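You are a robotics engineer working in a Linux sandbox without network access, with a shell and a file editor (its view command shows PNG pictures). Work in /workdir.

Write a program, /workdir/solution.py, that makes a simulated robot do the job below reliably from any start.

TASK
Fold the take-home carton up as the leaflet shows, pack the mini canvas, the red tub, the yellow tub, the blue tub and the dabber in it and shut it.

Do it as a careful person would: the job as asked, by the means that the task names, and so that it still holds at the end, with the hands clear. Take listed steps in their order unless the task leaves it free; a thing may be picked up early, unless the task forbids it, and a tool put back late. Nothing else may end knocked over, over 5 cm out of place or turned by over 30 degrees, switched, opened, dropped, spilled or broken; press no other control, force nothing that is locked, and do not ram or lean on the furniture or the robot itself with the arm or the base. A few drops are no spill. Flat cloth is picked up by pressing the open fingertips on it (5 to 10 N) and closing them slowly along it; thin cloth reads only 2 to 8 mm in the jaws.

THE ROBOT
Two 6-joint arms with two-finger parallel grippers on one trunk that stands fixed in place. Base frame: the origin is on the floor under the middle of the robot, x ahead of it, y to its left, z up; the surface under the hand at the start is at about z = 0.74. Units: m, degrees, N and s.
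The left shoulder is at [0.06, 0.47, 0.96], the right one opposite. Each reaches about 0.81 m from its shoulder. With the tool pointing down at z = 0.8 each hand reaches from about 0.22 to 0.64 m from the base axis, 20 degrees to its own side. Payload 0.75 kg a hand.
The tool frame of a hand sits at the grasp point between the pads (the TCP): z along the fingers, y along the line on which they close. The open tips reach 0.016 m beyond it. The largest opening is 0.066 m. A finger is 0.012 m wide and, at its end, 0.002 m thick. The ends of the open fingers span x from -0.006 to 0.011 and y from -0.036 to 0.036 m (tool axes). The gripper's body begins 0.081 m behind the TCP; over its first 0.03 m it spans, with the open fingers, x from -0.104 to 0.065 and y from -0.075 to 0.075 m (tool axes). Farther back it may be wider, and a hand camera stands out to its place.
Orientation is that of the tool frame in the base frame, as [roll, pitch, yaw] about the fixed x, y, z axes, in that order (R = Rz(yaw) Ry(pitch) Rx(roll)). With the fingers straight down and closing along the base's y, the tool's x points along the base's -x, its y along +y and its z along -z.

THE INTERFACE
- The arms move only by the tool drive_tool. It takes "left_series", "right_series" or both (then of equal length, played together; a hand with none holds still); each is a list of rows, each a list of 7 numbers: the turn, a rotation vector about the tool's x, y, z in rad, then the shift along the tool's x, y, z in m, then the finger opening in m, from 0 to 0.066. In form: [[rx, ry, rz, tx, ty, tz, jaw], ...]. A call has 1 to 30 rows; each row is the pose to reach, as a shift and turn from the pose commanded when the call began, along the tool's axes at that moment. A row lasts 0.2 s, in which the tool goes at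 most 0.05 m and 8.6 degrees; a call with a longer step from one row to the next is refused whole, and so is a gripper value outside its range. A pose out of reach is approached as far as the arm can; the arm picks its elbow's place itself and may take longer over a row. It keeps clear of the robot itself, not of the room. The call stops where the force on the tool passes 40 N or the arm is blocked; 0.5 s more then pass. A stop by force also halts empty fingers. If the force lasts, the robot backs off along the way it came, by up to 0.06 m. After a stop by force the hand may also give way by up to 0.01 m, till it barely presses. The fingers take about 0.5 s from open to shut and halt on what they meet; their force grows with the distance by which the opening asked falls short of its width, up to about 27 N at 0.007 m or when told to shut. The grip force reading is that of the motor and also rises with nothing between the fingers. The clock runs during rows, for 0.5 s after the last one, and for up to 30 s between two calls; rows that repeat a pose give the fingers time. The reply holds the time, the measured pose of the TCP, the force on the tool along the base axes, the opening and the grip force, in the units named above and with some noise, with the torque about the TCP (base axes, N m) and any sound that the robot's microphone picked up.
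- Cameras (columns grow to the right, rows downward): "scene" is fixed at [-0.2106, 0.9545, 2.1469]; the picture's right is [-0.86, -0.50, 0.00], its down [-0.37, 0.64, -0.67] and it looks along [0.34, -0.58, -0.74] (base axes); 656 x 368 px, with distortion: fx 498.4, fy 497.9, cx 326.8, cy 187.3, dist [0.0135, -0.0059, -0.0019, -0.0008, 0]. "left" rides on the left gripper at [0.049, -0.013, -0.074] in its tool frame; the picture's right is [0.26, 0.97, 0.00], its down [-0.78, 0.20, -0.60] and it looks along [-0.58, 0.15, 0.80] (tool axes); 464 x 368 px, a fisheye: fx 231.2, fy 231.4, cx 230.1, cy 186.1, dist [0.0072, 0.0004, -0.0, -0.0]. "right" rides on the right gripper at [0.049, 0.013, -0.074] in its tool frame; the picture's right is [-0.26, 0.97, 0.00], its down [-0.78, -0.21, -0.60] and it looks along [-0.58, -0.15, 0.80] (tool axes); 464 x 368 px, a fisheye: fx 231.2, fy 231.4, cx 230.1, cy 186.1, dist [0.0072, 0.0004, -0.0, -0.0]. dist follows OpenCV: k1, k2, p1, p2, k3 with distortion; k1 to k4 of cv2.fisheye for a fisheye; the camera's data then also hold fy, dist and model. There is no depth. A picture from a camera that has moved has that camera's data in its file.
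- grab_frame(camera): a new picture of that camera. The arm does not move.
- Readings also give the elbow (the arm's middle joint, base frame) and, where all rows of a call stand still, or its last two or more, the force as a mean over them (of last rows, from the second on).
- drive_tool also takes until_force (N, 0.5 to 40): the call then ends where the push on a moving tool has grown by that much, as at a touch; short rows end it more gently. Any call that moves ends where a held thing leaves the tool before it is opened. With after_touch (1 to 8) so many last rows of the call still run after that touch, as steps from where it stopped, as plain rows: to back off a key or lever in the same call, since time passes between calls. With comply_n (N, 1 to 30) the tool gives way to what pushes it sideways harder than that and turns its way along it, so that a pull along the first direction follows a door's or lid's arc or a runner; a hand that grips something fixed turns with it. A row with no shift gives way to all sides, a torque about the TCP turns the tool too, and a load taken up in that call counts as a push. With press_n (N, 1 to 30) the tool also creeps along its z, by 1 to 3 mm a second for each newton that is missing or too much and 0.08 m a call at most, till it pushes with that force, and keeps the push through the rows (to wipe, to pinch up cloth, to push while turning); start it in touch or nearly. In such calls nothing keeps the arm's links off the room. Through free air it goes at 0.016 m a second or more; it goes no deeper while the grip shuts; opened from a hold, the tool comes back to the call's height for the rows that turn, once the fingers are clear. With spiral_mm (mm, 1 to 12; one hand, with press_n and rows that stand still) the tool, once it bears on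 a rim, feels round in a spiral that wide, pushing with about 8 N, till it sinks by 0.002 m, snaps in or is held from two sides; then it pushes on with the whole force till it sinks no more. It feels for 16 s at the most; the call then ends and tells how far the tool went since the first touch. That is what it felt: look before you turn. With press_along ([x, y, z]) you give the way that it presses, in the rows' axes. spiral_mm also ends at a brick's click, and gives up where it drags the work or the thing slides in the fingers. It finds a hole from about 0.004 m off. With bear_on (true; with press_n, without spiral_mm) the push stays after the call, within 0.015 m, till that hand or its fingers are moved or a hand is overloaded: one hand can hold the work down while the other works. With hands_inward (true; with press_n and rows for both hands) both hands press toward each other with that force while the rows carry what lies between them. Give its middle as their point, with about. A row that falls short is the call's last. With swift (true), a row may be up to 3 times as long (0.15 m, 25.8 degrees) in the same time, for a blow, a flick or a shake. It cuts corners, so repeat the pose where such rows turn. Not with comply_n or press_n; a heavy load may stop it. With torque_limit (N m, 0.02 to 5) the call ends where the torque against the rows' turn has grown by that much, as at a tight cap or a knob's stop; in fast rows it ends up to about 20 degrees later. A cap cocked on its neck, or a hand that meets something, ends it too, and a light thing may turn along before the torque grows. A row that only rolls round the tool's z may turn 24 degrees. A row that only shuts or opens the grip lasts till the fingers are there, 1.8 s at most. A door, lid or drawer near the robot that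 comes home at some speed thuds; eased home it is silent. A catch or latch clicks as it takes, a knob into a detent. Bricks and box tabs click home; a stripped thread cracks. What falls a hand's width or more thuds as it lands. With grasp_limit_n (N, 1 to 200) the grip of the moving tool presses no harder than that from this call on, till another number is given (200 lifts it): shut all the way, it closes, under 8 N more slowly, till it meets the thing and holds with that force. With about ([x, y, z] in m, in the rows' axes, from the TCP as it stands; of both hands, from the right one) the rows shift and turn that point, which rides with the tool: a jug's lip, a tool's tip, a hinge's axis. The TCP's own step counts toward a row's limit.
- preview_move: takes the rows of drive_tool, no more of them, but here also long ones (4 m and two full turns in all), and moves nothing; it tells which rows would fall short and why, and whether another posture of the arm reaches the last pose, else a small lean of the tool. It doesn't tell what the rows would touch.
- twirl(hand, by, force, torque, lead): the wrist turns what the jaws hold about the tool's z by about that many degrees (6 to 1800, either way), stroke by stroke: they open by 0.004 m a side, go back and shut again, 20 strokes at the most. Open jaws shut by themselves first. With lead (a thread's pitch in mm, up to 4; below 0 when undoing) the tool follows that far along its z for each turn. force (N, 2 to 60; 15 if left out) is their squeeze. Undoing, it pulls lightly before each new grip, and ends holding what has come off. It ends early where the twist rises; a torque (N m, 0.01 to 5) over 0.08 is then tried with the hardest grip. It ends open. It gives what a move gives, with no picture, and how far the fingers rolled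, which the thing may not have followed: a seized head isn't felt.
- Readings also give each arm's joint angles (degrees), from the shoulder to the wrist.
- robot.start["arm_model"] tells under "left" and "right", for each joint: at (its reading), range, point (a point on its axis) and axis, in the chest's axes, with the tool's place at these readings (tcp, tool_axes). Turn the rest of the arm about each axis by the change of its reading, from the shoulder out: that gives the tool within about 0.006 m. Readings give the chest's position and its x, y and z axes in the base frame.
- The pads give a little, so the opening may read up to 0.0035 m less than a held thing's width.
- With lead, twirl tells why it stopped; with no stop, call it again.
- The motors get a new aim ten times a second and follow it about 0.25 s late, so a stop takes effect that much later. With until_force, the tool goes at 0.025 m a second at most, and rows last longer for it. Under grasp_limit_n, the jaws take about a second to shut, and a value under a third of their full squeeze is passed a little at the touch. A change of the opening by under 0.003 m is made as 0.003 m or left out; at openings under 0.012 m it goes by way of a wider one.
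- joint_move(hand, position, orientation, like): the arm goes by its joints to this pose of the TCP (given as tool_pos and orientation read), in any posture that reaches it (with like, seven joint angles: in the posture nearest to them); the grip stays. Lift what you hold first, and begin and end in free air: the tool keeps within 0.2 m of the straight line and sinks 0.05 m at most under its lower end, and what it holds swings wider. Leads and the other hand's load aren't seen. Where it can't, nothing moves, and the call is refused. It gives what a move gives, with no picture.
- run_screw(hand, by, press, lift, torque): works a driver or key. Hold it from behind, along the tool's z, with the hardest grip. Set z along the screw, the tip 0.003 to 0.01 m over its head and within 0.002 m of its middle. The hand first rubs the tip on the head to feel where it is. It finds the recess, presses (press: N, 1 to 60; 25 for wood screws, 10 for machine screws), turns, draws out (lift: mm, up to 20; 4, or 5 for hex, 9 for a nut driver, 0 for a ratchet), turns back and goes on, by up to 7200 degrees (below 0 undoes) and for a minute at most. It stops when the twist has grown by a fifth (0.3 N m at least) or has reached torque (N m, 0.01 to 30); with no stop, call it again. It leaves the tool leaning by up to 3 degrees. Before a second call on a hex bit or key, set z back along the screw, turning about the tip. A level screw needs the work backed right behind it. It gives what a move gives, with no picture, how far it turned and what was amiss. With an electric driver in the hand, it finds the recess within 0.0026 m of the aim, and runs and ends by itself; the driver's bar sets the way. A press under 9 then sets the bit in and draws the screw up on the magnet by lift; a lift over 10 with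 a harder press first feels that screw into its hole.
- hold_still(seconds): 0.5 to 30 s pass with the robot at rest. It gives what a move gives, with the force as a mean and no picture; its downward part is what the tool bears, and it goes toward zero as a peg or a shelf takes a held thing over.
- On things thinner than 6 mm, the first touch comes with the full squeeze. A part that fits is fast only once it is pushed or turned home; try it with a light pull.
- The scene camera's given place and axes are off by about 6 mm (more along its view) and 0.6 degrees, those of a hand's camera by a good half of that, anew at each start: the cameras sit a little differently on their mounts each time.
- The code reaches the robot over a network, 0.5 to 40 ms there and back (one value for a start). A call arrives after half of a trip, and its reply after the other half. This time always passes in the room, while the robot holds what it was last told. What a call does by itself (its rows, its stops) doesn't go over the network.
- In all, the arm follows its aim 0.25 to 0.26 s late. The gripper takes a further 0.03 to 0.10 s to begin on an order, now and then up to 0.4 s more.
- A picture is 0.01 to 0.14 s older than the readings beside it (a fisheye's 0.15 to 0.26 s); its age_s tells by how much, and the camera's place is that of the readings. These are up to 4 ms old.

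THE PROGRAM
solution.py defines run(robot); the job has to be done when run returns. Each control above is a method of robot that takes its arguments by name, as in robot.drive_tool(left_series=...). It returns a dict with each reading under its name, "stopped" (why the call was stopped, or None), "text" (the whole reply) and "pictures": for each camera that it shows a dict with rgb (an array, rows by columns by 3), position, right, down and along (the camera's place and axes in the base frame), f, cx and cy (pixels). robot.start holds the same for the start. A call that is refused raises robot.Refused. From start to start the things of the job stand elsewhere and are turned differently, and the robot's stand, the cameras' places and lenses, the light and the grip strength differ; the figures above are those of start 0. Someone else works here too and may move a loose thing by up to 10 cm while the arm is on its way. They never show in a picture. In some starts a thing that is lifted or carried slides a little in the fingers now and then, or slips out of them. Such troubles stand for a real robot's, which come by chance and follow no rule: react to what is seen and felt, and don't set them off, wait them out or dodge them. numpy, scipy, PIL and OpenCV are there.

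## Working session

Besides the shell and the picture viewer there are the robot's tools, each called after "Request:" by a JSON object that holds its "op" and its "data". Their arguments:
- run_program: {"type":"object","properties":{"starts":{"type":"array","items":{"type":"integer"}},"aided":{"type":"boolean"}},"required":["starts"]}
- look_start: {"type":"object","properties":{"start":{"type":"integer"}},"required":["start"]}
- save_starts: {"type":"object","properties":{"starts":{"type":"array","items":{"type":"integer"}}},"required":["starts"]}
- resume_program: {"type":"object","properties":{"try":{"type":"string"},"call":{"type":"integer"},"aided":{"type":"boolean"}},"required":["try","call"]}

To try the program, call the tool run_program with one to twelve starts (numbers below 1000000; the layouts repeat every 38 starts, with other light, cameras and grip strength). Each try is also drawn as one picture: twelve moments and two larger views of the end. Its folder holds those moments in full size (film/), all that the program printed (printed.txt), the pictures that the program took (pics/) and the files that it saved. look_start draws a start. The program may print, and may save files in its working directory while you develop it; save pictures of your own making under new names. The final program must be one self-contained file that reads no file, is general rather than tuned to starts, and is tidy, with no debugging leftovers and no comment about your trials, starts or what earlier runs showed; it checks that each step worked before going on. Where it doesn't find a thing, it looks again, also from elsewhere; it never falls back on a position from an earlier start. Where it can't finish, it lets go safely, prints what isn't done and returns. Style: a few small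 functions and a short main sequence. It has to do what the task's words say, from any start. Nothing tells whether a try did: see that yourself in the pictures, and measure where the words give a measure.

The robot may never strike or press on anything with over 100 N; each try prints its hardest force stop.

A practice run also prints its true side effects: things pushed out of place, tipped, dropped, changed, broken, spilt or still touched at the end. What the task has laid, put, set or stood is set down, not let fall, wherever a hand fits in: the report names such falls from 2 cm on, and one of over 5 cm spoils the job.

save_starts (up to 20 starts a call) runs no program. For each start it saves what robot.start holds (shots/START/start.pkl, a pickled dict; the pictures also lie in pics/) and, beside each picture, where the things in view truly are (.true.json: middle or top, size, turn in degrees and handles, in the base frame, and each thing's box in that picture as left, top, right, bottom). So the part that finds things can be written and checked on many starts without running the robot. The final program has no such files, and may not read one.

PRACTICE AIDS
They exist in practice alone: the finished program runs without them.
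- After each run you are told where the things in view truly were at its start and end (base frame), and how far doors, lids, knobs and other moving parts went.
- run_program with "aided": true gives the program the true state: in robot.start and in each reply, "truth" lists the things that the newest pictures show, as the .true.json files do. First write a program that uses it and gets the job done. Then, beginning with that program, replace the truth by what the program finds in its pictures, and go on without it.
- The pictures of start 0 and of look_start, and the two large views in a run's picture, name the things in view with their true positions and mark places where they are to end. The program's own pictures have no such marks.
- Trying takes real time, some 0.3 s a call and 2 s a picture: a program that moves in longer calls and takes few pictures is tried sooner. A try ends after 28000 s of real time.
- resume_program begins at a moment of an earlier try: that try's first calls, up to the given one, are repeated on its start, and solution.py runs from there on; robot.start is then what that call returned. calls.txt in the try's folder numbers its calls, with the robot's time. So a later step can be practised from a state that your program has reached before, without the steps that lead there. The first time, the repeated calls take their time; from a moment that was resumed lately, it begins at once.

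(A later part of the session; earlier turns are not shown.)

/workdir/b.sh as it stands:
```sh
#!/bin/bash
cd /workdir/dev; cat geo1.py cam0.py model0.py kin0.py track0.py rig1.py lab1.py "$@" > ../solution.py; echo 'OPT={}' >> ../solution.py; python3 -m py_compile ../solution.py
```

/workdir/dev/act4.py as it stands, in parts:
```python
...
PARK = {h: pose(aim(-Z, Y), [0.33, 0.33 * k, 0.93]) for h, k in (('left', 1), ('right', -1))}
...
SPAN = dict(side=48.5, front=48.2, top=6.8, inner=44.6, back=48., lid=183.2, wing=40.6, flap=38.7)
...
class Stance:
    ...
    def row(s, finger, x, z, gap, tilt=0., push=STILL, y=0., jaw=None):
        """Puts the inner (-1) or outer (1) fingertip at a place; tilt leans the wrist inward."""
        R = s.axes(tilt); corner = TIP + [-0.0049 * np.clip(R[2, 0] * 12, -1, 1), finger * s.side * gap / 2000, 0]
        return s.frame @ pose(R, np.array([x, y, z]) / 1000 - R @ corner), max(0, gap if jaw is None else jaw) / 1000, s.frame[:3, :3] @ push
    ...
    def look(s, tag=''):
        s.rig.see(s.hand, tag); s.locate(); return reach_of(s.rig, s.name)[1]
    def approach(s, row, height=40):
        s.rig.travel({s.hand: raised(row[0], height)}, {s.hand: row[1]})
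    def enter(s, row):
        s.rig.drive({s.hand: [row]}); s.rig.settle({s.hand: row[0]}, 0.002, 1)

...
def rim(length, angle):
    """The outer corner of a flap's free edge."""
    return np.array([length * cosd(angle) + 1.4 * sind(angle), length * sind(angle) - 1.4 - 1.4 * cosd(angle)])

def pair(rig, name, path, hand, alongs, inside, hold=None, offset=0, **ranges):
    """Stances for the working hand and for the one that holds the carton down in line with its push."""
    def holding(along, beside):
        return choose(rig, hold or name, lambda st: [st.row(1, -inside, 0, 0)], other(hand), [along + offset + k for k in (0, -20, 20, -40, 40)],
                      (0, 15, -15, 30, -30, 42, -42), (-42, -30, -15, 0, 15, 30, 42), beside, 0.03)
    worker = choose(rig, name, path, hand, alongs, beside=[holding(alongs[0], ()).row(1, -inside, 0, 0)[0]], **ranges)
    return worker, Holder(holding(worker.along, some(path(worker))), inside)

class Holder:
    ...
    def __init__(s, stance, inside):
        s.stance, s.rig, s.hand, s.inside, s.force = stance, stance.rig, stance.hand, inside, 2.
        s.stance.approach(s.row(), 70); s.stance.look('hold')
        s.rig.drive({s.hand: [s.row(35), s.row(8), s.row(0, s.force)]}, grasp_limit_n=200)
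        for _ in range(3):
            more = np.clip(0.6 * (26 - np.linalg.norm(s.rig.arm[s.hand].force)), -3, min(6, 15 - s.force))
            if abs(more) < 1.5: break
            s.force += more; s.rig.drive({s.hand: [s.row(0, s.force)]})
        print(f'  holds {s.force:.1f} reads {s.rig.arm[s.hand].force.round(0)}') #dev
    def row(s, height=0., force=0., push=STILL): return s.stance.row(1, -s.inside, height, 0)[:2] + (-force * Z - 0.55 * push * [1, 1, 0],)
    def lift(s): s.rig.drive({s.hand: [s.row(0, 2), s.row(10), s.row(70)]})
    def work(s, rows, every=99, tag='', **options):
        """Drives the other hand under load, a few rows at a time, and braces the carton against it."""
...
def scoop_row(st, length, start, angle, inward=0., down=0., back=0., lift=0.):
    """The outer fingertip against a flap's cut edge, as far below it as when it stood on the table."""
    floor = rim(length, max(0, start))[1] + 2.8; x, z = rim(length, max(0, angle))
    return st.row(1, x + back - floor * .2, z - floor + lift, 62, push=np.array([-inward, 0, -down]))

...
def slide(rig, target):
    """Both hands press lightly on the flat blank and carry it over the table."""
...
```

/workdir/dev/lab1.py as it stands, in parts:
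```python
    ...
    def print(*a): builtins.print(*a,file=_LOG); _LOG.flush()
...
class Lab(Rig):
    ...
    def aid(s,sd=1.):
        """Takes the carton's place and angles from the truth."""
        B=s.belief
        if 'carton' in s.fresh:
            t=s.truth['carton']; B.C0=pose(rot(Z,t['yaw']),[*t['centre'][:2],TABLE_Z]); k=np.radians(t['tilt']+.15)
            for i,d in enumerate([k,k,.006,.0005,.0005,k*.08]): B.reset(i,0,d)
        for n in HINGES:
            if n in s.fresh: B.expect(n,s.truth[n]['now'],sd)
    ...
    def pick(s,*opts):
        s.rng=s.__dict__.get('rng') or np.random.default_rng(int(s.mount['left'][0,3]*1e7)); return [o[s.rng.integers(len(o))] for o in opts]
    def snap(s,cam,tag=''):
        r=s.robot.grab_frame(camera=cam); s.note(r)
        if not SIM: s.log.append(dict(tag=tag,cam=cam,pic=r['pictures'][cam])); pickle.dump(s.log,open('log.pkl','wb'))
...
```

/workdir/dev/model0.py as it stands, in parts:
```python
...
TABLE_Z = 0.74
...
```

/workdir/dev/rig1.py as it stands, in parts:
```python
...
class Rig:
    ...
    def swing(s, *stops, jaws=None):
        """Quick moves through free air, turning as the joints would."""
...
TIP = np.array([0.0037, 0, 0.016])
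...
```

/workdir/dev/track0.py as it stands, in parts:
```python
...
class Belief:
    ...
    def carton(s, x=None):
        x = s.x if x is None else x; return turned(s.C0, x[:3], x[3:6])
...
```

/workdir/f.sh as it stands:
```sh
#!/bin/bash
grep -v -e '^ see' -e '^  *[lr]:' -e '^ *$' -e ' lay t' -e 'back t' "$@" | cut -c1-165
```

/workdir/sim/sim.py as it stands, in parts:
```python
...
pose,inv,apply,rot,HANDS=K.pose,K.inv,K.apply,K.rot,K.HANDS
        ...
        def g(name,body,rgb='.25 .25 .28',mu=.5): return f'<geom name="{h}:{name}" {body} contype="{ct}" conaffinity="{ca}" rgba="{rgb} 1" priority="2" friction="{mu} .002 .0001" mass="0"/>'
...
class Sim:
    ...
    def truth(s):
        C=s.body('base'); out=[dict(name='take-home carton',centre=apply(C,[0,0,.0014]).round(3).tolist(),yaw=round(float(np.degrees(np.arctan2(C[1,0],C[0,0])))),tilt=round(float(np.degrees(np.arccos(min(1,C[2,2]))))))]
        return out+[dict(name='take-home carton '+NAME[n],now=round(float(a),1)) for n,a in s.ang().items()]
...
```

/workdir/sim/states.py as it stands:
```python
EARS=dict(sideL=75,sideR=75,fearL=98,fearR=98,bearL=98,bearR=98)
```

```bash
cd /workdir && cat > dev/g6.py <<'EOF'
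def trial(g, holder, st, name, length):
    arm = g.arm[st.hand]; start = 0.
    heavy, st.tilt, firm, crow = g.pick((0, 1, 1), (-4, -8), (5, 8), (0, 12))
    def at(angle, inward=0., down=0., back=0., lift=0., tilt=0.):
        x, z = rim(length, angle); return st.row(1, x + back, z + lift, 64, tilt, push=np.array([-inward, 0, -down]))
    st.enter(at(0, back=5, lift=5)); start = st.look('low')
    if g.truth[name]['now'] > 1.5: return True
    st.enter(at(0, back=4, lift=4)); t0 = dict(g.truth['carton']); C = g.belief.carton()
    out = f'{name} heavy{heavy} tilt{st.tilt} firm{firm} crow{crow} lean{st.lean}:'
    holder.work([at(0, 0, 4, 3)] * 2); p0 = apply(inv(C) @ arm.read, TIP)
    def note(tag, snap=False):
        nonlocal out
        d = (apply(inv(C) @ arm.read, TIP) - p0) * 1000
        out += f' {tag}[{d[0]:.0f} {d[1]:.0f} {d[2]:.1f} Fz{arm.force[2]:.0f} g{arm.grip:.1f}'
        if snap: g.snap(st.hand); out += f" a{g.truth[name]['now']:.1f}"
        out += ']'
    note('dn'); push = firm + 2
    holder.work([at(0, 0, 4, -1), at(0, push, 4), at(0, push, 4)])
    push += np.clip(firm - arm.grip, -2, 4); holder.work([at(0, push, 4)] * 2); note('in'); down = 4
    if heavy:
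        for _ in range(3):
            more = np.clip(0.7 * (27 - arm.force[2]), 0, 10)
            if more < 2: break
            down += more; holder.work([at(0, push, down)] * 2)
        note(f'pr{down:.0f}')
    holder.work([at(0, push, down / 2, tilt=-crow / 2), at(0, push, 0, tilt=-crow)] + [at(a, push, tilt=-crow) for a in (1.5, 3, 5)]); note('5', True)
    holder.work([at(a, push, tilt=-crow) for a in (7, 9, 12, 15, 18, 22)]); note('22', True)
    if arm.grip > .8: holder.work([at(a, push * k, tilt=-crow) for a, k in ((27, 1), (33, .9))])
    holder.work([at(25, 0, 0, 4), at(20, 0, 0, 14, 3)]); st.look('end'); t = g.truth['carton']
    print('RESULT', out, 'rest', g.truth[name]['now'], ((np.array(t['centre']) - t0['centre'])[:2] * 1000).round(), t['yaw'] - t0['yaw'])
    return g.truth[name]['now'] > 1.5
def main(g):
    g.swing(PARK); slide(g, pose(np.eye(3), [.37, -.085, TABLE_Z])); g.aid()
    for name, hand, alongs, inside in (('sideR', 'right', [-60, -75], 130), ('wingR', 'left', [215, 235], 120), ('flap', 'left', [0], 180)):
        length = SPAN[name.rstrip('LR')]
        st, holder = pair(g, name, lambda s: [scoop_row(s, length, 0, a) for a in (0, 45)], hand, alongs, inside, tilts=(-12,), leans=(-16, -8, 0, 8, 16), cost=0.5)
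        st.approach(scoop_row(st, length, 0, 0, back=5, lift=5)); st.look('scoop')
        for _ in range(4):
            if trial(g, holder, st, name, length): break
        holder.lift()
EOF
sed -i 's/0.6 \* (26 - np.linalg.norm(s.rig.arm\[s.hand\].force)), -3, min(6, 15 - s.force))/0.6 * (30 - np.linalg.norm(s.rig.arm[s.hand].force)), -3, min(8, 24 - s.force))/; s/        for _ in range(3):\n            more/XX/' dev/act4.py && grep -n "30 - np" dev/act4.py | cut -c1-80; cat sim/go.py | head -60; time python3 sim/go.py act4,g6 "C=(.39,-.075,0),off=1,edge=.2,cols=7,mu_f=.28,mu_t=.25" | ./f.sh | cut -c1-220 | grep -v '^      '
```

```text
97:            more = np.clip(0.6 * (30 - np.linalg.norm(s.rig.arm[s.hand].force
"""python3 sim/go.py file.py ['kw=..'] : runs main() of dev/file in the local model"""
import sys,time as _t; sys.path.insert(0,'/workdir/sim')
from sim import *
from states import *
PARTS=('geo1','cam0','model0','kin0','track0','rig1')
def load(files,**kw):
    ns={}; fold=kw.pop('fold',None); opts=kw.pop('opts',{})
    s=Sim(**kw)
    if fold: s.setfold(fold); s.wait(.1)
    s.start=s.reply(None); s.start['pictures']={h:s.picture(h) for h in HANDS}; ns['SIM']=s; ns['OPT']=opts
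    for f in [*PARTS,'lab1',*files]:
        fn='/workdir/dev/'+f.replace('.py','')+'.py'; exec(compile(open(fn).read(),fn,'exec'),ns)
    class T:
        sleep=staticmethod(s.wait)
    ns['time']=T
    return s,ns
if __name__=='__main__':
    kw=eval('dict(%s)'%(sys.argv[2] if len(sys.argv)>2 else '')); cols=kw.pop('cols',4); t=_t.time()
    s,ns=load(sys.argv[1].split(','),**kw); ns['run'](s)
    if s.frames: s.sheet(cols)
    print('wall',round(_t.time()-t,1),'peak',round(s.peak))
 stance sideL left along 190 lean -15 tilt 0 side -1 score 13.9
 stance sideL right along -70 lean 15 tilt 0 side 1 score 13.9
#6 pressed t=4.9 | l [5 207  4] e[5 12 -0] F[-1 4 15] gap 0.0/17 | | [0.39, -0.075, 0.742] 0 0
#6 pressed t=4.9 | r [2 -88  4] e[3 -13 -0] F[-1 -5 16] gap 0.0/17 | | [0.39, -0.075, 0.742] 0 0
#8 slid t=6.0 | l [3 204  4] e[13 14 -0] F[6 0 2] gap 0.0/17 | | [0.379, -0.08, 0.742] 0 0
#8 slid t=6.0 | r [-1 -88  4] e[8 -8 -0] F[6 1 1] gap 0.0/17 | | [0.379, -0.08, 0.742] 0 0
#10 slid t=6.7 | l [2 204  4] e[12 14 -0] F[7 6 3] gap 0.0/17 | | [0.379, -0.08, 0.742] 0 0
#10 slid t=6.7 | r [-2 -88  4] e[8 -8 -0] F[8 -2 1] gap 0.0/17 | | [0.379, -0.08, 0.742] 0 0
#12 slid t=7.8 | l [-1 203 52] e[8 13 -2] F[2 4 -6] gap 0.0/17 | | [0.378, -0.08, 0.741] 0 0
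 stance sideR left along -40 lean -30 tilt 15 side 1 score 11.1
 stance sideR right along -75 lean 0 tilt -12 side -1 score 9.6
 stance sideR left along -35 lean -42 tilt 0 side 1 score 10.6
  holds 17.8 reads [-5. 12. 26.]
RESULT sideR heavy1 tilt-4 firm8 crow12 lean0: dn[0 0 0.0 Fz4 g0.0] in[-11 4 0.8 Fz7 g3.7] pr19[-11 4 0.9 Fz26 g2.0] 5[-10 5 9.8 Fz-2 g4.0 a0.3] 22[-13 5 24.4 Fz-5 g
 stance wingR right along 175 lean 30 tilt 0 side -1 score 11.4
 stance wingR left along 235 lean 0 tilt -12 side 1 score 10.9
 stance wingR right along 195 lean 42 tilt 0 side -1 score 10.2
  holds 17.6 reads [ -6. -12.  25.]
RESULT wingR heavy0 tilt-8 firm8 crow0 lean0: dn[0 0 0.0 Fz8 g0.0] in[-12 -4 0.9 Fz7 g3.3] 5[-14 -5 1.1 Fz-4 g4.4 a-0.1] 22[-17 -5 11.2 Fz-6 g4.2 a12.7] rest 6.6 [-6
 stance flap right along 0 lean -15 tilt 15 side -1 score 13.4
 stance flap left along 0 lean 0 tilt -12 side 1 score 14.3
 stance flap right along 0 lean -15 tilt 15 side -1 score 13.4
  holds 16.1 reads [ -6. -10.  26.]
RESULT flap heavy1 tilt-4 firm8 crow0 lean0: dn[0 0 0.0 Fz13 g0.5] in[-1 -12 0.3 Fz10 g4.4] pr20[-1 -12 0.3 Fz25 g4.2] 5[1 -14 3.5 Fz-8 g4.4 a5.5] 22[1 -31 19.5 Fz-8
== mark 83 end
wall 34.6 peak 28
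real	0m36.396s
user	0m47.471s
sys	0m1.973s
```

```bash
cd /workdir && ./b.sh act4.py g6.py
```

```text
(no output)
```

Request:
{"op": "run_program", "data": {"starts": [8,18,15,11,10,14], "aided": true}}

```text
start 8: the program ran to its end; ended at 133 s after 148 calls; force stops 1, the hardest at 40 N; side effects: none; picture: runs/029_start8/film.png
truly, at the start (base frame, m): take-home carton middle [0.376, -0.053, 0.741], turned -5.0 degrees; mini canvas middle [0.491, -0.358, 0.754], turned 94.0 degrees; take-home carton inside top [0.376, -0.051, 0.743], turned -5.0 degrees; red tub middle [0.341, 0.435, 0.756], turned -110.0 degrees; yellow tub middle [0.408, 0.411, 0.756], turned -70.0 degrees; blue tub middle [0.476, 0.386, 0.756], turned -30.0 degrees; dabber middle [0.606, -0.355, 0.754], turned -176.0 degrees; take-home carton front wall middle [0.366, -0.173, 0.741], turned to -0.0 degrees (shut 90.0, open 0.0); take-home carton wall top middle [0.364, -0.201, 0.741], turned to -0.0 degrees (shut 90.0, open 0.0); take-home carton left front ear middle [0.251, -0.165, 0.741], turned to -0.0 degrees (shut 90.0, open 0.0); take-home carton inner wall middle [0.362, -0.227, 0.741], turned to 0.0 degrees (shut 90.0, open 0.0); take-home carton left side middle [0.261, -0.043, 0.741], turned to -0.0 degrees (shut 90.0, open 0.0); take-home carton right front ear middle [0.481, -0.185, 0.741], turned to -0.0 degrees (shut 90.0, open 0.0); take-home carton right side middle [0.492, -0.063, 0.741], turned to 0.0 degrees (shut 90.0, open 0.0); take-home carton left lid wing middle [0.291, 0.194, 0.741], turned to 0.0 degrees (shut 90.0, open 0.0); take-home carton lid middle [0.396, 0.182, 0.741], turned to 0.0 degrees (shut 90.0, open 0.0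)
truly, at the end (base frame, m): take-home carton middle [0.384, -0.085, 0.742], turned 3.0 degrees; mini canvas middle [0.491, -0.358, 0.754], turned 94.0 degrees; take-home carton inside top [0.384, -0.084, 0.743], turned 3.0 degrees; red tub middle [0.341, 0.435, 0.756], turned -110.0 degrees; yellow tub middle [0.408, 0.411, 0.756], turned -70.0 degrees; blue tub middle [0.476, 0.386, 0.756], turned -30.0 degrees; dabber middle [0.606, -0.355, 0.754], turned -176.0 degrees; take-home carton lid flap middle [0.368, 0.262, 0.742], turned to 0.2 degrees (shut 90.0, open 0.0); take-home carton back wall middle [0.379, 0.035, 0.742], turned to -0.0 degrees (shut 90.0, open 0.0); take-home carton lid middle [0.373, 0.151, 0.741], turned to 0.0 degrees (shut 90.0, open 0.0); take-home carton left back ear middle [0.263, 0.029, 0.742], turned to 0.0 degrees (shut 90.0, open 0.0); take-home carton right back ear middle [0.494, 0.04, 0.745], turned to 0.0 degrees (shut 90.0, open 0.0); take-home carton right lid wing middle [0.478, 0.159, 0.743], turned to 3.4 degrees (shut 90.0, open 0.0); take-home carton left lid wing middle [0.267, 0.149, 0.742], turned to 0.2 degrees (shut 90.0, open 0.0); tub board middle [0.419, 0.415, 0.749], turned -110.0 degrees; take-home carton left side middle [0.269, -0.091, 0.742], turned to 0.0 degrees (shut 90.0, open 0.0)
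truly, parts that move: take-home carton front wall turns from 90 (shut) to 0 (open) degrees: -0 at the start, -0 to 0.1 on the way, 0.1 at the end; take-home carton wall top turns from 90 (shut) to 0 (open) degrees: -0 at the start, -0 to -0 on the way, -0 at the end; take-home carton left front ear turns from 90 (shut) to 0 (open) degrees: -0 at the start, -0 to 0.1 on the way, 0.1 at the end; take-home carton inner wall turns from 90 (shut) to 0 (open) degrees: 0 at the start, 0 to 0 on the way, -0 at the end; take-home carton left side turns from 90 (shut) to 0 (open) degrees: -0 at the start, -0 to -0 on the way, 0 at the end; take-home carton right front ear turns from 90 (shut) to 0 (open) degrees: -0 at the start, -0 to -0 on the way, 0 at the end; take-home carton right side turns from 90 (shut) to 0 (open) degrees: 0 at the start, 0 to 27.4 on the way, 7.8 at the end; take-home carton left lid wing turns from 90 (shut) to 0 (open) degrees: 0 at the start, 0 to 0.2 on the way, 0.2 at the end

start 18: the program ran to its end; ended at 183 s after 206 calls; force stops 2, the hardest at 40 N; side effects: none; picture: runs/029_start18/film.png
truly, at the start (base frame, m): take-home carton middle [0.378, -0.072, 0.741], turned 6.0 degrees; mini canvas middle [0.502, -0.435, 0.754], turned -124.0 degrees; take-home carton inside top [0.378, -0.07, 0.743], turned 6.0 degrees; red tub middle [0.416, 0.445, 0.756], turned -112.0 degrees; yellow tub middle [0.483, 0.418, 0.756], turned -72.0 degrees; blue tub middle [0.549, 0.391, 0.756], turned -32.0 degrees; dabber middle [0.41, -0.366, 0.754], turned -34.0 degrees; take-home carton left side middle [0.263, -0.084, 0.741], turned to -0.0 degrees (shut 90.0, open 0.0); take-home carton lid middle [0.354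, 0.163, 0.741], turned to -0.0 degrees (shut 90.0, open 0.0); take-home carton left lid wing middle [0.248, 0.155, 0.741], turned to 0.0 degrees (shut 90.0, open 0.0); take-home carton back wall middle [0.366, 0.048, 0.741], turned to -0.0 degrees (shut 90.0, open 0.0); take-home carton left back ear middle [0.251, 0.036, 0.741], turned to 0.0 degrees (shut 90.0, open 0.0); take-home carton lid flap middle [0.342, 0.274, 0.741], turned to 0.0 degrees (shut 90.0, open 0.0); take-home carton left front ear middle [0.276, -0.206, 0.741], turned to -0.0 degrees (shut 90.0, open 0.0); take-home carton right lid wing middle [0.458, 0.178, 0.741], turned to 0.0 degrees (shut 90.0, open 0.0); take-home carton front wall middle [0.391, -0.192, 0.741], turned to -0.0 degrees (shut 90.0, open 0.0)
truly, at the end (base frame, m): take-home carton middle [0.403, -0.094, 0.742], turned 7.0 degrees; mini canvas middle [0.502, -0.437, 0.754], turned -124.0 degrees; take-home carton inside top [0.403, -0.092, 0.743], turned 7.0 degrees; red tub middle [0.416, 0.445, 0.756], turned -112.0 degrees; yellow tub middle [0.483, 0.418, 0.756], turned -72.0 degrees; blue tub middle [0.549, 0.391, 0.756], turned -32.0 degrees; take-home carton lid flap middle [0.36, 0.251, 0.742], turned to 1.3 degrees (shut 90.0, open 0.0); take-home carton back wall middle [0.388, 0.026, 0.742], turned to -0.1 degrees (shut 90.0, open 0.0); take-home carton lid middle [0.374, 0.141, 0.741], turned to 0.1 degrees (shut 90.0, open 0.0); take-home carton left back ear middle [0.274, 0.012, 0.742], turned to 0.0 degrees (shut 90.0, open 0.0); take-home carton right back ear middle [0.502, 0.04, 0.747], turned to 0.0 degrees (shut 90.0, open 0.0); take-home carton right lid wing middle [0.479, 0.157, 0.743], turned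 to 6.1 degrees (shut 90.0, open 0.0); take-home carton left lid wing middle [0.269, 0.131, 0.742], turned to 0.1 degrees (shut 90.0, open 0.0); take-home carton left side middle [0.288, -0.108, 0.742], turned to 0.0 degrees (shut 90.0, open 0.0); take-home carton right side middle [0.517, -0.079, 0.747], turned to 12.9 degrees (shut 90.0, open 0.0); tub board middle [0.493, 0.422, 0.749], turned -112.0 degrees
truly, parts that move: take-home carton left side turns from 90 (shut) to 0 (open) degrees: -0 at the start, -0 to -0 on the way, 0 at the end; take-home carton lid turns from 90 (shut) to 0 (open) degrees: -0 at the start, -0 to 6 on the way, 0.1 at the end; take-home carton left lid wing turns from 90 (shut) to 0 (open) degrees: 0 at the start, 0 to 0.1 on the way, 0.1 at the end; take-home carton back wall turns from 90 (shut) to 0 (open) degrees: -0 at the start, -0.1 to -0 on the way, -0.1 at the end; take-home carton left back ear turns from 90 (shut) to 0 (open) degrees: 0 at the start, 0 to 0 on the way, 0 at the end; take-home carton lid flap turns from 90 (shut) to 0 (open) degrees: 0 at the start, -1 to 2.5 on the way, 1.3 at the end; take-home carton left front ear turns from 90 (shut) to 0 (open) degrees: -0 at the start, -0 to 0.2 on the way, 0.2 at the end; take-home carton right lid wing turns from 90 (shut) to 0 (open) degrees: 0 at the start, 0 to 22 on the way, 6.1 at the end

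start 15: the program ran to its end; ended at 110 s after 126 calls; force stops 1, the hardest at 42 N; side effects: none; picture: runs/029_start15/film.png
truly, at the start (base frame, m): take-home carton middle [0.418, -0.075, 0.741], turned 2.0 degrees; mini canvas middle [0.511, -0.337, 0.754], turned -70.0 degrees; take-home carton inside top [0.418, -0.073, 0.743], turned 2.0 degrees; red tub middle [0.462, 0.522, 0.756], turned 165.0 degrees; yellow tub middle [0.444, 0.453, 0.756], turned -155.0 degrees; blue tub middle [0.426, 0.383, 0.756], turned -115.0 degrees; dabber middle [0.401, -0.372, 0.754], turned 20.0 degrees; take-home carton left side middle [0.303, -0.08, 0.741], turned to 0.0 degrees (shut 90.0, open 0.0); take-home carton left front ear middle [0.308, -0.202, 0.741], turned to -0.0 degrees (shut 90.0, open 0.0); take-home carton left back ear middle [0.298, 0.04, 0.741], turned to 0.0 degrees (shut 90.0, open 0.0); take-home carton front wall middle [0.423, -0.196, 0.741], turned to -0.0 degrees (shut 90.0, open 0.0); take-home carton back wall middle [0.413, 0.046, 0.741], turned to -0.0 degrees (shut 90.0, open 0.0); take-home carton wall top middle [0.424, -0.223, 0.741], turned to -0.0 degrees (shut 90.0, open 0.0); take-home carton inner wall middle [0.425, -0.25, 0.741], turned to 0.0 degrees (shut 90.0, open 0.0); take-home carton right side middle [0.534, -0.07, 0.741], turned to 0.0 degrees (shut 90.0, open 0.0); take-home carton lid flap middle [0.404, 0.272, 0.741], turned to 0.0 degrees (shut 90.0, open 0.0)
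truly, at the end (base frame, m): take-home carton middle [0.388, -0.086, 0.742], turned 2.0 degrees; mini canvas middle [0.511, -0.337, 0.754], turned -70.0 degrees; take-home carton inside top [0.388, -0.085, 0.743], turned 2.0 degrees; red tub middle [0.462, 0.522, 0.756], turned 165.0 degrees; yellow tub middle [0.444, 0.453, 0.756], turned -155.0 degrees; blue tub middle [0.426, 0.383, 0.756], turned -115.0 degrees; dabber middle [0.401, -0.372, 0.754], turned 20.0 degrees; take-home carton lid flap middle [0.377, 0.261, 0.742], turned to 1.1 degrees (shut 90.0, open 0.0); take-home carton back wall middle [0.384, 0.034, 0.742], turned to -0.1 degrees (shut 90.0, open 0.0); take-home carton lid middle [0.381, 0.15, 0.741], turned to 0.1 degrees (shut 90.0, open 0.0); take-home carton left back ear middle [0.269, 0.03, 0.742], turned to 0.0 degrees (shut 90.0, open 0.0); take-home carton right back ear middle [0.5, 0.037, 0.743], turned to 0.0 degrees (shut 90.0, open 0.0); take-home carton right lid wing middle [0.486, 0.156, 0.742], turned to 1.8 degrees (shut 90.0, open 0.0); take-home carton left lid wing middle [0.275, 0.15, 0.742], turned to 0.1 degrees (shut 90.0, open 0.0); tub board middle [0.45, 0.443, 0.749], turned 165.0 degrees; take-home carton left side middle [0.272, -0.09, 0.742], turned to 0.0 degrees (shut 90.0, open 0.0)
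truly, parts that move: take-home carton left side turns from 90 (shut) to 0 (open) degrees: 0 at the start, 0 to 0 on the way, 0 at the end; take-home carton left front ear turns from 90 (shut) to 0 (open) degrees: -0 at the start, -0 to -0 on the way, 0 at the end; take-home carton left back ear turns from 90 (shut) to 0 (open) degrees: 0 at the start, 0 to 0 on the way, 0 at the end; take-home carton front wall turns from 90 (shut) to 0 (open) degrees: -0 at the start, -0 to 0.1 on the way, 0.1 at the end; take-home carton back wall turns from 90 (shut) to 0 (open) degrees: -0 at the start, -0.2 to -0 on the way, -0.1 at the end; take-home carton wall top turns from 90 (shut) to 0 (open) degrees: -0 at the start, -0 to -0 on the way, -0 at the end; take-home carton inner wall turns from 90 (shut) to 0 (open) degrees: 0 at the start, 0 to 0 on the way, -0 at the end; take-home carton right side turns from 90 (shut) to 0 (open) degrees: 0 at the start, 0 to 14 on the way, 2.8 at the end

start 11: the program ran to its end; ended at 171 s after 192 calls; force stops 0; side effects: none; picture: runs/029_start11/film.png
truly, at the start (base frame, m): take-home carton middle [0.391, -0.121, 0.741], turned 0.0 degrees; mini canvas middle [0.353, -0.409, 0.754], turned 57.0 degrees; take-home carton inside top [0.391, -0.119, 0.743], turned 0.0 degrees; red tub middle [0.39, 0.338, 0.756], turned -98.0 degrees; yellow tub middle [0.461, 0.328, 0.756], turned -58.0 degrees; blue tub middle [0.533, 0.318, 0.756], turned -18.0 degrees; dabber middle [0.446, -0.477, 0.754], turned 147.0 degrees; take-home carton left lid wing middle [0.284, 0.118, 0.741], turned to 0.0 degrees (shut 90.0, open 0.0); take-home carton lid middle [0.39, 0.115, 0.741], turned to 0.0 degrees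 (shut 90.0, open 0.0); take-home carton lid flap middle [0.389, 0.226, 0.741], turned to 0.0 degrees (shut 90.0, open 0.0); take-home carton left back ear middle [0.275, -0.001, 0.741], turned to 0.0 degrees (shut 90.0, open 0.0); take-home carton back wall middle [0.39, 0.0, 0.741], turned to -0.0 degrees (shut 90.0, open 0.0); take-home carton right lid wing middle [0.495, 0.119, 0.741], turned to 0.0 degrees (shut 90.0, open 0.0); take-home carton left side middle [0.276, -0.122, 0.741], turned to 0.0 degrees (shut 90.0, open 0.0); take-home carton left front ear middle [0.277, -0.244, 0.741], turned to -0.0 degrees (shut 90.0, open 0.0); take-home carton front wall middle [0.392, -0.242, 0.741], turned to -0.0 degrees (shut 90.0, open 0.0)
truly, at the end (base frame, m): take-home carton middle [0.377, -0.096, 0.742], turned -2.0 degrees; mini canvas middle [0.353, -0.409, 0.754], turned 57.0 degrees; take-home carton inside top [0.377, -0.094, 0.743], turned -2.0 degrees; red tub middle [0.39, 0.338, 0.756], turned -98.0 degrees; yellow tub middle [0.461, 0.328, 0.756], turned -58.0 degrees; blue tub middle [0.533, 0.318, 0.756], turned -18.0 degrees; dabber middle [0.446, -0.477, 0.754], turned 147.0 degrees; take-home carton lid flap middle [0.388, 0.251, 0.742], turned to 0.8 degrees (shut 90.0, open 0.0); take-home carton back wall middle [0.381, 0.025, 0.742], turned to -0.0 degrees (shut 90.0, open 0.0); take-home carton lid middle [0.385, 0.14, 0.741], turned to 0.0 degrees (shut 90.0, open 0.0); tub board middle [0.47, 0.335, 0.749], turned -98.0 degrees; take-home carton left back ear middle [0.266, 0.028, 0.742], turned to 0.0 degrees (shut 90.0, open 0.0); take-home carton right back ear middle [0.497, 0.021, 0.742], turned to 0.1 degrees (shut 90.0,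 open 0.0); take-home carton right lid wing middle [0.49, 0.14, 0.745], turned to 12.2 degrees (shut 90.0, open 0.0); take-home carton left lid wing middle [0.279, 0.147, 0.742], turned to 0.1 degrees (shut 90.0, open 0.0); take-home carton left side middle [0.262, -0.092, 0.742], turned to 0.1 degrees (shut 90.0, open 0.0)
truly, parts that move: take-home carton left lid wing turns from 90 (shut) to 0 (open) degrees: 0 at the start, 0 to 0.1 on the way, 0.1 at the end; take-home carton lid turns from 90 (shut) to 0 (open) degrees: 0 at the start, 0 to 5.9 on the way, 0 at the end; take-home carton lid flap turns from 90 (shut) to 0 (open) degrees: 0 at the start, -0.1 to 1.1 on the way, 0.8 at the end; take-home carton left back ear turns from 90 (shut) to 0 (open) degrees: 0 at the start, 0 to 0.1 on the way, 0 at the end; take-home carton back wall turns from 90 (shut) to 0 (open) degrees: -0 at the start, -0.1 to -0 on the way, -0 at the end; take-home carton right lid wing turns from 90 (shut) to 0 (open) degrees: 0 at the start, 0 to 36.1 on the way, 12.2 at the end; take-home carton left side turns from 90 (shut) to 0 (open) degrees: 0 at the start, 0 to 0.1 on the way, 0.1 at the end; take-home carton left front ear turns from 90 (shut) to 0 (open) degrees: -0 at the start, -0 to -0 on the way, 0 at the end

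start 10: the program ran to its end; ended at 147 s after 169 calls; force stops 1, the hardest at 40 N; side effects: none; picture: runs/029_start10/film.png
truly, at the start (base frame, m): take-home carton middle [0.393, -0.104, 0.741], turned 13.0 degrees; mini canvas middle [0.592, -0.386, 0.754], turned -63.0 degrees; take-home carton inside top [0.392, -0.102, 0.743], turned 13.0 degrees; red tub middle [0.482, 0.366, 0.756], turned -94.0 degrees; yellow tub middle [0.553, 0.362, 0.756], turned -54.0 degrees; blue tub middle [0.625, 0.357, 0.756], turned -14.0 degrees; dabber middle [0.488, -0.434, 0.754], turned 27.0 degrees; take-home carton lid flap middle [0.312, 0.234, 0.741], turned to 0.0 degrees (shut 90.0, open 0.0); take-home carton lid middle [0.338, 0.126, 0.741], turned to -0.0 degrees (shut 90.0, open 0.0); take-home carton right lid wing middle [0.44, 0.154, 0.741], turned to 0.0 degrees (shut 90.0, open 0.0); take-home carton left side middle [0.28, -0.131, 0.741], turned to 0.0 degrees (shut 90.0, open 0.0); take-home carton left lid wing middle [0.234, 0.104, 0.741], turned to 0.0 degrees (shut 90.0, open 0.0); take-home carton left front ear middle [0.309, -0.25, 0.741], turned to -0.0 degrees (shut 90.0, open 0.0); take-home carton back wall middle [0.364, 0.014, 0.741], turned to -0.0 degrees (shut 90.0, open 0.0); take-home carton right back ear middle [0.477, 0.04, 0.741], turned to 0.0 degrees (shut 90.0, open 0.0); take-home carton front wall middle [0.421, -0.221, 0.741], turned to -0.0 degrees (shut 90.0, open 0.0)
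truly, at the end (base frame, m): take-home carton middle [0.371, -0.076, 0.742], turned -1.0 degrees; mini canvas middle [0.592, -0.386, 0.754], turned -63.0 degrees; take-home carton inside top [0.372, -0.074, 0.743], turned -1.0 degrees; red tub middle [0.482, 0.366, 0.756], turned -94.0 degrees; yellow tub middle [0.553, 0.362, 0.756], turned -54.0 degrees; blue tub middle [0.625, 0.357, 0.756], turned -14.0 degrees; dabber middle [0.488, -0.434, 0.754], turned 27.0 degrees; take-home carton lid flap middle [0.379, 0.271, 0.742], turned to -0.4 degrees (shut 90.0, open 0.0); take-home carton back wall middle [0.374, 0.045, 0.741], turned to -0.0 degrees (shut 90.0, open 0.0); take-home carton lid middle [0.377, 0.16, 0.742], turned to 0.1 degrees (shut 90.0, open 0.0); take-home carton left back ear middle [0.259, 0.047, 0.742], turned to 0.1 degrees (shut 90.0, open 0.0); take-home carton right back ear middle [0.489, 0.042, 0.742], turned to 0.1 degrees (shut 90.0, open 0.0); take-home carton right lid wing middle [0.482, 0.161, 0.743], turned to 3.9 degrees (shut 90.0, open 0.0); take-home carton left lid wing middle [0.271, 0.166, 0.742], turned to 0.1 degrees (shut 90.0, open 0.0); take-home carton left side middle [0.256, -0.073, 0.742], turned to 0.1 degrees (shut 90.0, open 0.0); take-home carton right side middle [0.487, -0.078, 0.742], turned to 0.0 degrees (shut 90.0, open 0.0)
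truly, parts that move: take-home carton lid flap turns from 90 (shut) to 0 (open) degrees: 0 at the start, -9 to 0.1 on the way, -0.4 at the end; take-home carton lid turns from 90 (shut) to 0 (open) degrees: -0 at the start, -0 to 7.6 on the way, 0.1 at the end; take-home carton right lid wing turns from 90 (shut) to 0 (open) degrees: 0 at the start, 0 to 14.5 on the way, 3.9 at the end; take-home carton left side turns from 90 (shut) to 0 (open) degrees: 0 at the start, 0 to 0.1 on the way, 0.1 at the end; take-home carton left lid wing turns from 90 (shut) to 0 (open) degrees: 0 at the start, 0 to 0.1 on the way, 0.1 at the end; take-home carton left front ear turns from 90 (shut) to 0 (open) degrees: -0 at the start, -0 to -0 on the way, 0 at the end; take-home carton back wall turns from 90 (shut) to 0 (open) degrees: -0 at the start, -0.1 to -0 on the way, -0 at the end; take-home carton right back ear turns from 90 (shut) to 0 (open) degrees: 0 at the start, 0 to 0.1 on the way, 0.1 at the end

start 14: the program ran to its end; ended at 118 s after 131 calls; force stops 0; side effects: none; picture: runs/029_start14/film.png
truly, at the start (base frame, m): take-home carton middle [0.345, -0.093, 0.741], turned 7.0 degrees; mini canvas middle [0.345, -0.439, 0.754], turned 101.0 degrees; take-home carton inside top [0.344, -0.092, 0.743], turned 7.0 degrees; red tub middle [0.287, 0.366, 0.756], turned -84.0 degrees; yellow tub middle [0.359, 0.374, 0.756], turned -44.0 degrees; blue tub middle [0.43, 0.381, 0.756], turned -4.0 degrees; dabber middle [0.459, -0.423, 0.754], turned -169.0 degrees; take-home carton front wall middle [0.36, -0.213, 0.741], turned to -0.0 degrees (shut 90.0, open 0.0); take-home carton left side middle [0.23, -0.108, 0.741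], turned to 0.0 degrees (shut 90.0, open 0.0); take-home carton wall top middle [0.363, -0.24, 0.741], turned to -0.0 degrees (shut 90.0, open 0.0); take-home carton left front ear middle [0.245, -0.229, 0.741], turned to -0.0 degrees (shut 90.0, open 0.0); take-home carton inner wall middle [0.367, -0.267, 0.741], turned to 0.0 degrees (shut 90.0, open 0.0); take-home carton right side middle [0.459, -0.079, 0.741], turned to 0.0 degrees (shut 90.0, open 0.0); take-home carton lid middle [0.315, 0.141, 0.741], turned to 0.0 degrees (shut 90.0, open 0.0); take-home carton right lid wing middle [0.419, 0.158, 0.741], turned to 0.0 degrees (shut 90.0, open 0.0); take-home carton lid flap middle [0.301, 0.251, 0.741], turned to 0.0 degrees (shut 90.0, open 0.0)
truly, at the end (base frame, m): take-home carton middle [0.363, -0.085, 0.742], turned 2.0 degrees; mini canvas middle [0.345, -0.439, 0.754], turned 101.0 degrees; take-home carton inside top [0.363, -0.083, 0.743], turned 2.0 degrees; red tub middle [0.287, 0.366, 0.756], turned -84.0 degrees; yellow tub middle [0.359, 0.374, 0.756], turned -44.0 degrees; blue tub middle [0.43, 0.381, 0.756], turned -4.0 degrees; dabber middle [0.459, -0.423, 0.754], turned -169.0 degrees; take-home carton lid flap middle [0.352, 0.262, 0.742], turned to -0.0 degrees (shut 90.0, open 0.0); take-home carton back wall middle [0.359, 0.036, 0.742], turned to -0.0 degrees (shut 90.0, open 0.0); take-home carton lid middle [0.356, 0.152, 0.742], turned to 0.0 degrees (shut 90.0, open 0.0); tub board middle [0.366, 0.383, 0.749], turned -84.0 degrees; take-home carton left back ear middle [0.244, 0.032, 0.742], turned to 0.0 degrees (shut 90.0, open 0.0); take-home carton right back ear middle [0.474, 0.039, 0.746], turned to 0.0 degrees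 (shut 90.0, open 0.0); take-home carton right lid wing middle [0.461, 0.158, 0.742], turned to 2.1 degrees (shut 90.0, open 0.0); take-home carton left lid wing middle [0.25, 0.152, 0.742], turned to 0.2 degrees (shut 90.0, open 0.0); take-home carton left side middle [0.247, -0.088, 0.742], turned to 0.0 degrees (shut 90.0, open 0.0)
truly, parts that move: take-home carton front wall turns from 90 (shut) to 0 (open) degrees: -0 at the start, -0 to 0.1 on the way, 0 at the end; take-home carton left side turns from 90 (shut) to 0 (open) degrees: 0 at the start, 0 to 0 on the way, 0 at the end; take-home carton wall top turns from 90 (shut) to 0 (open) degrees: -0 at the start, -0 to -0 on the way, -0 at the end; take-home carton left front ear turns from 90 (shut) to 0 (open) degrees: -0 at the start, -0 to 0.1 on the way, 0.1 at the end; take-home carton inner wall turns from 90 (shut) to 0 (open) degrees: 0 at the start, 0 to 0 on the way, -0 at the end; take-home carton right side turns from 90 (shut) to 0 (open) degrees: 0 at the start, 0 to 33.2 on the way, 11 at the end; take-home carton lid turns from 90 (shut) to 0 (open) degrees: 0 at the start, 0 to 6 on the way, 0 at the end; take-home carton right lid wing turns from 90 (shut) to 0 (open) degrees: 0 at the start, 0 to 13.1 on the way, 2.1 at the end
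```

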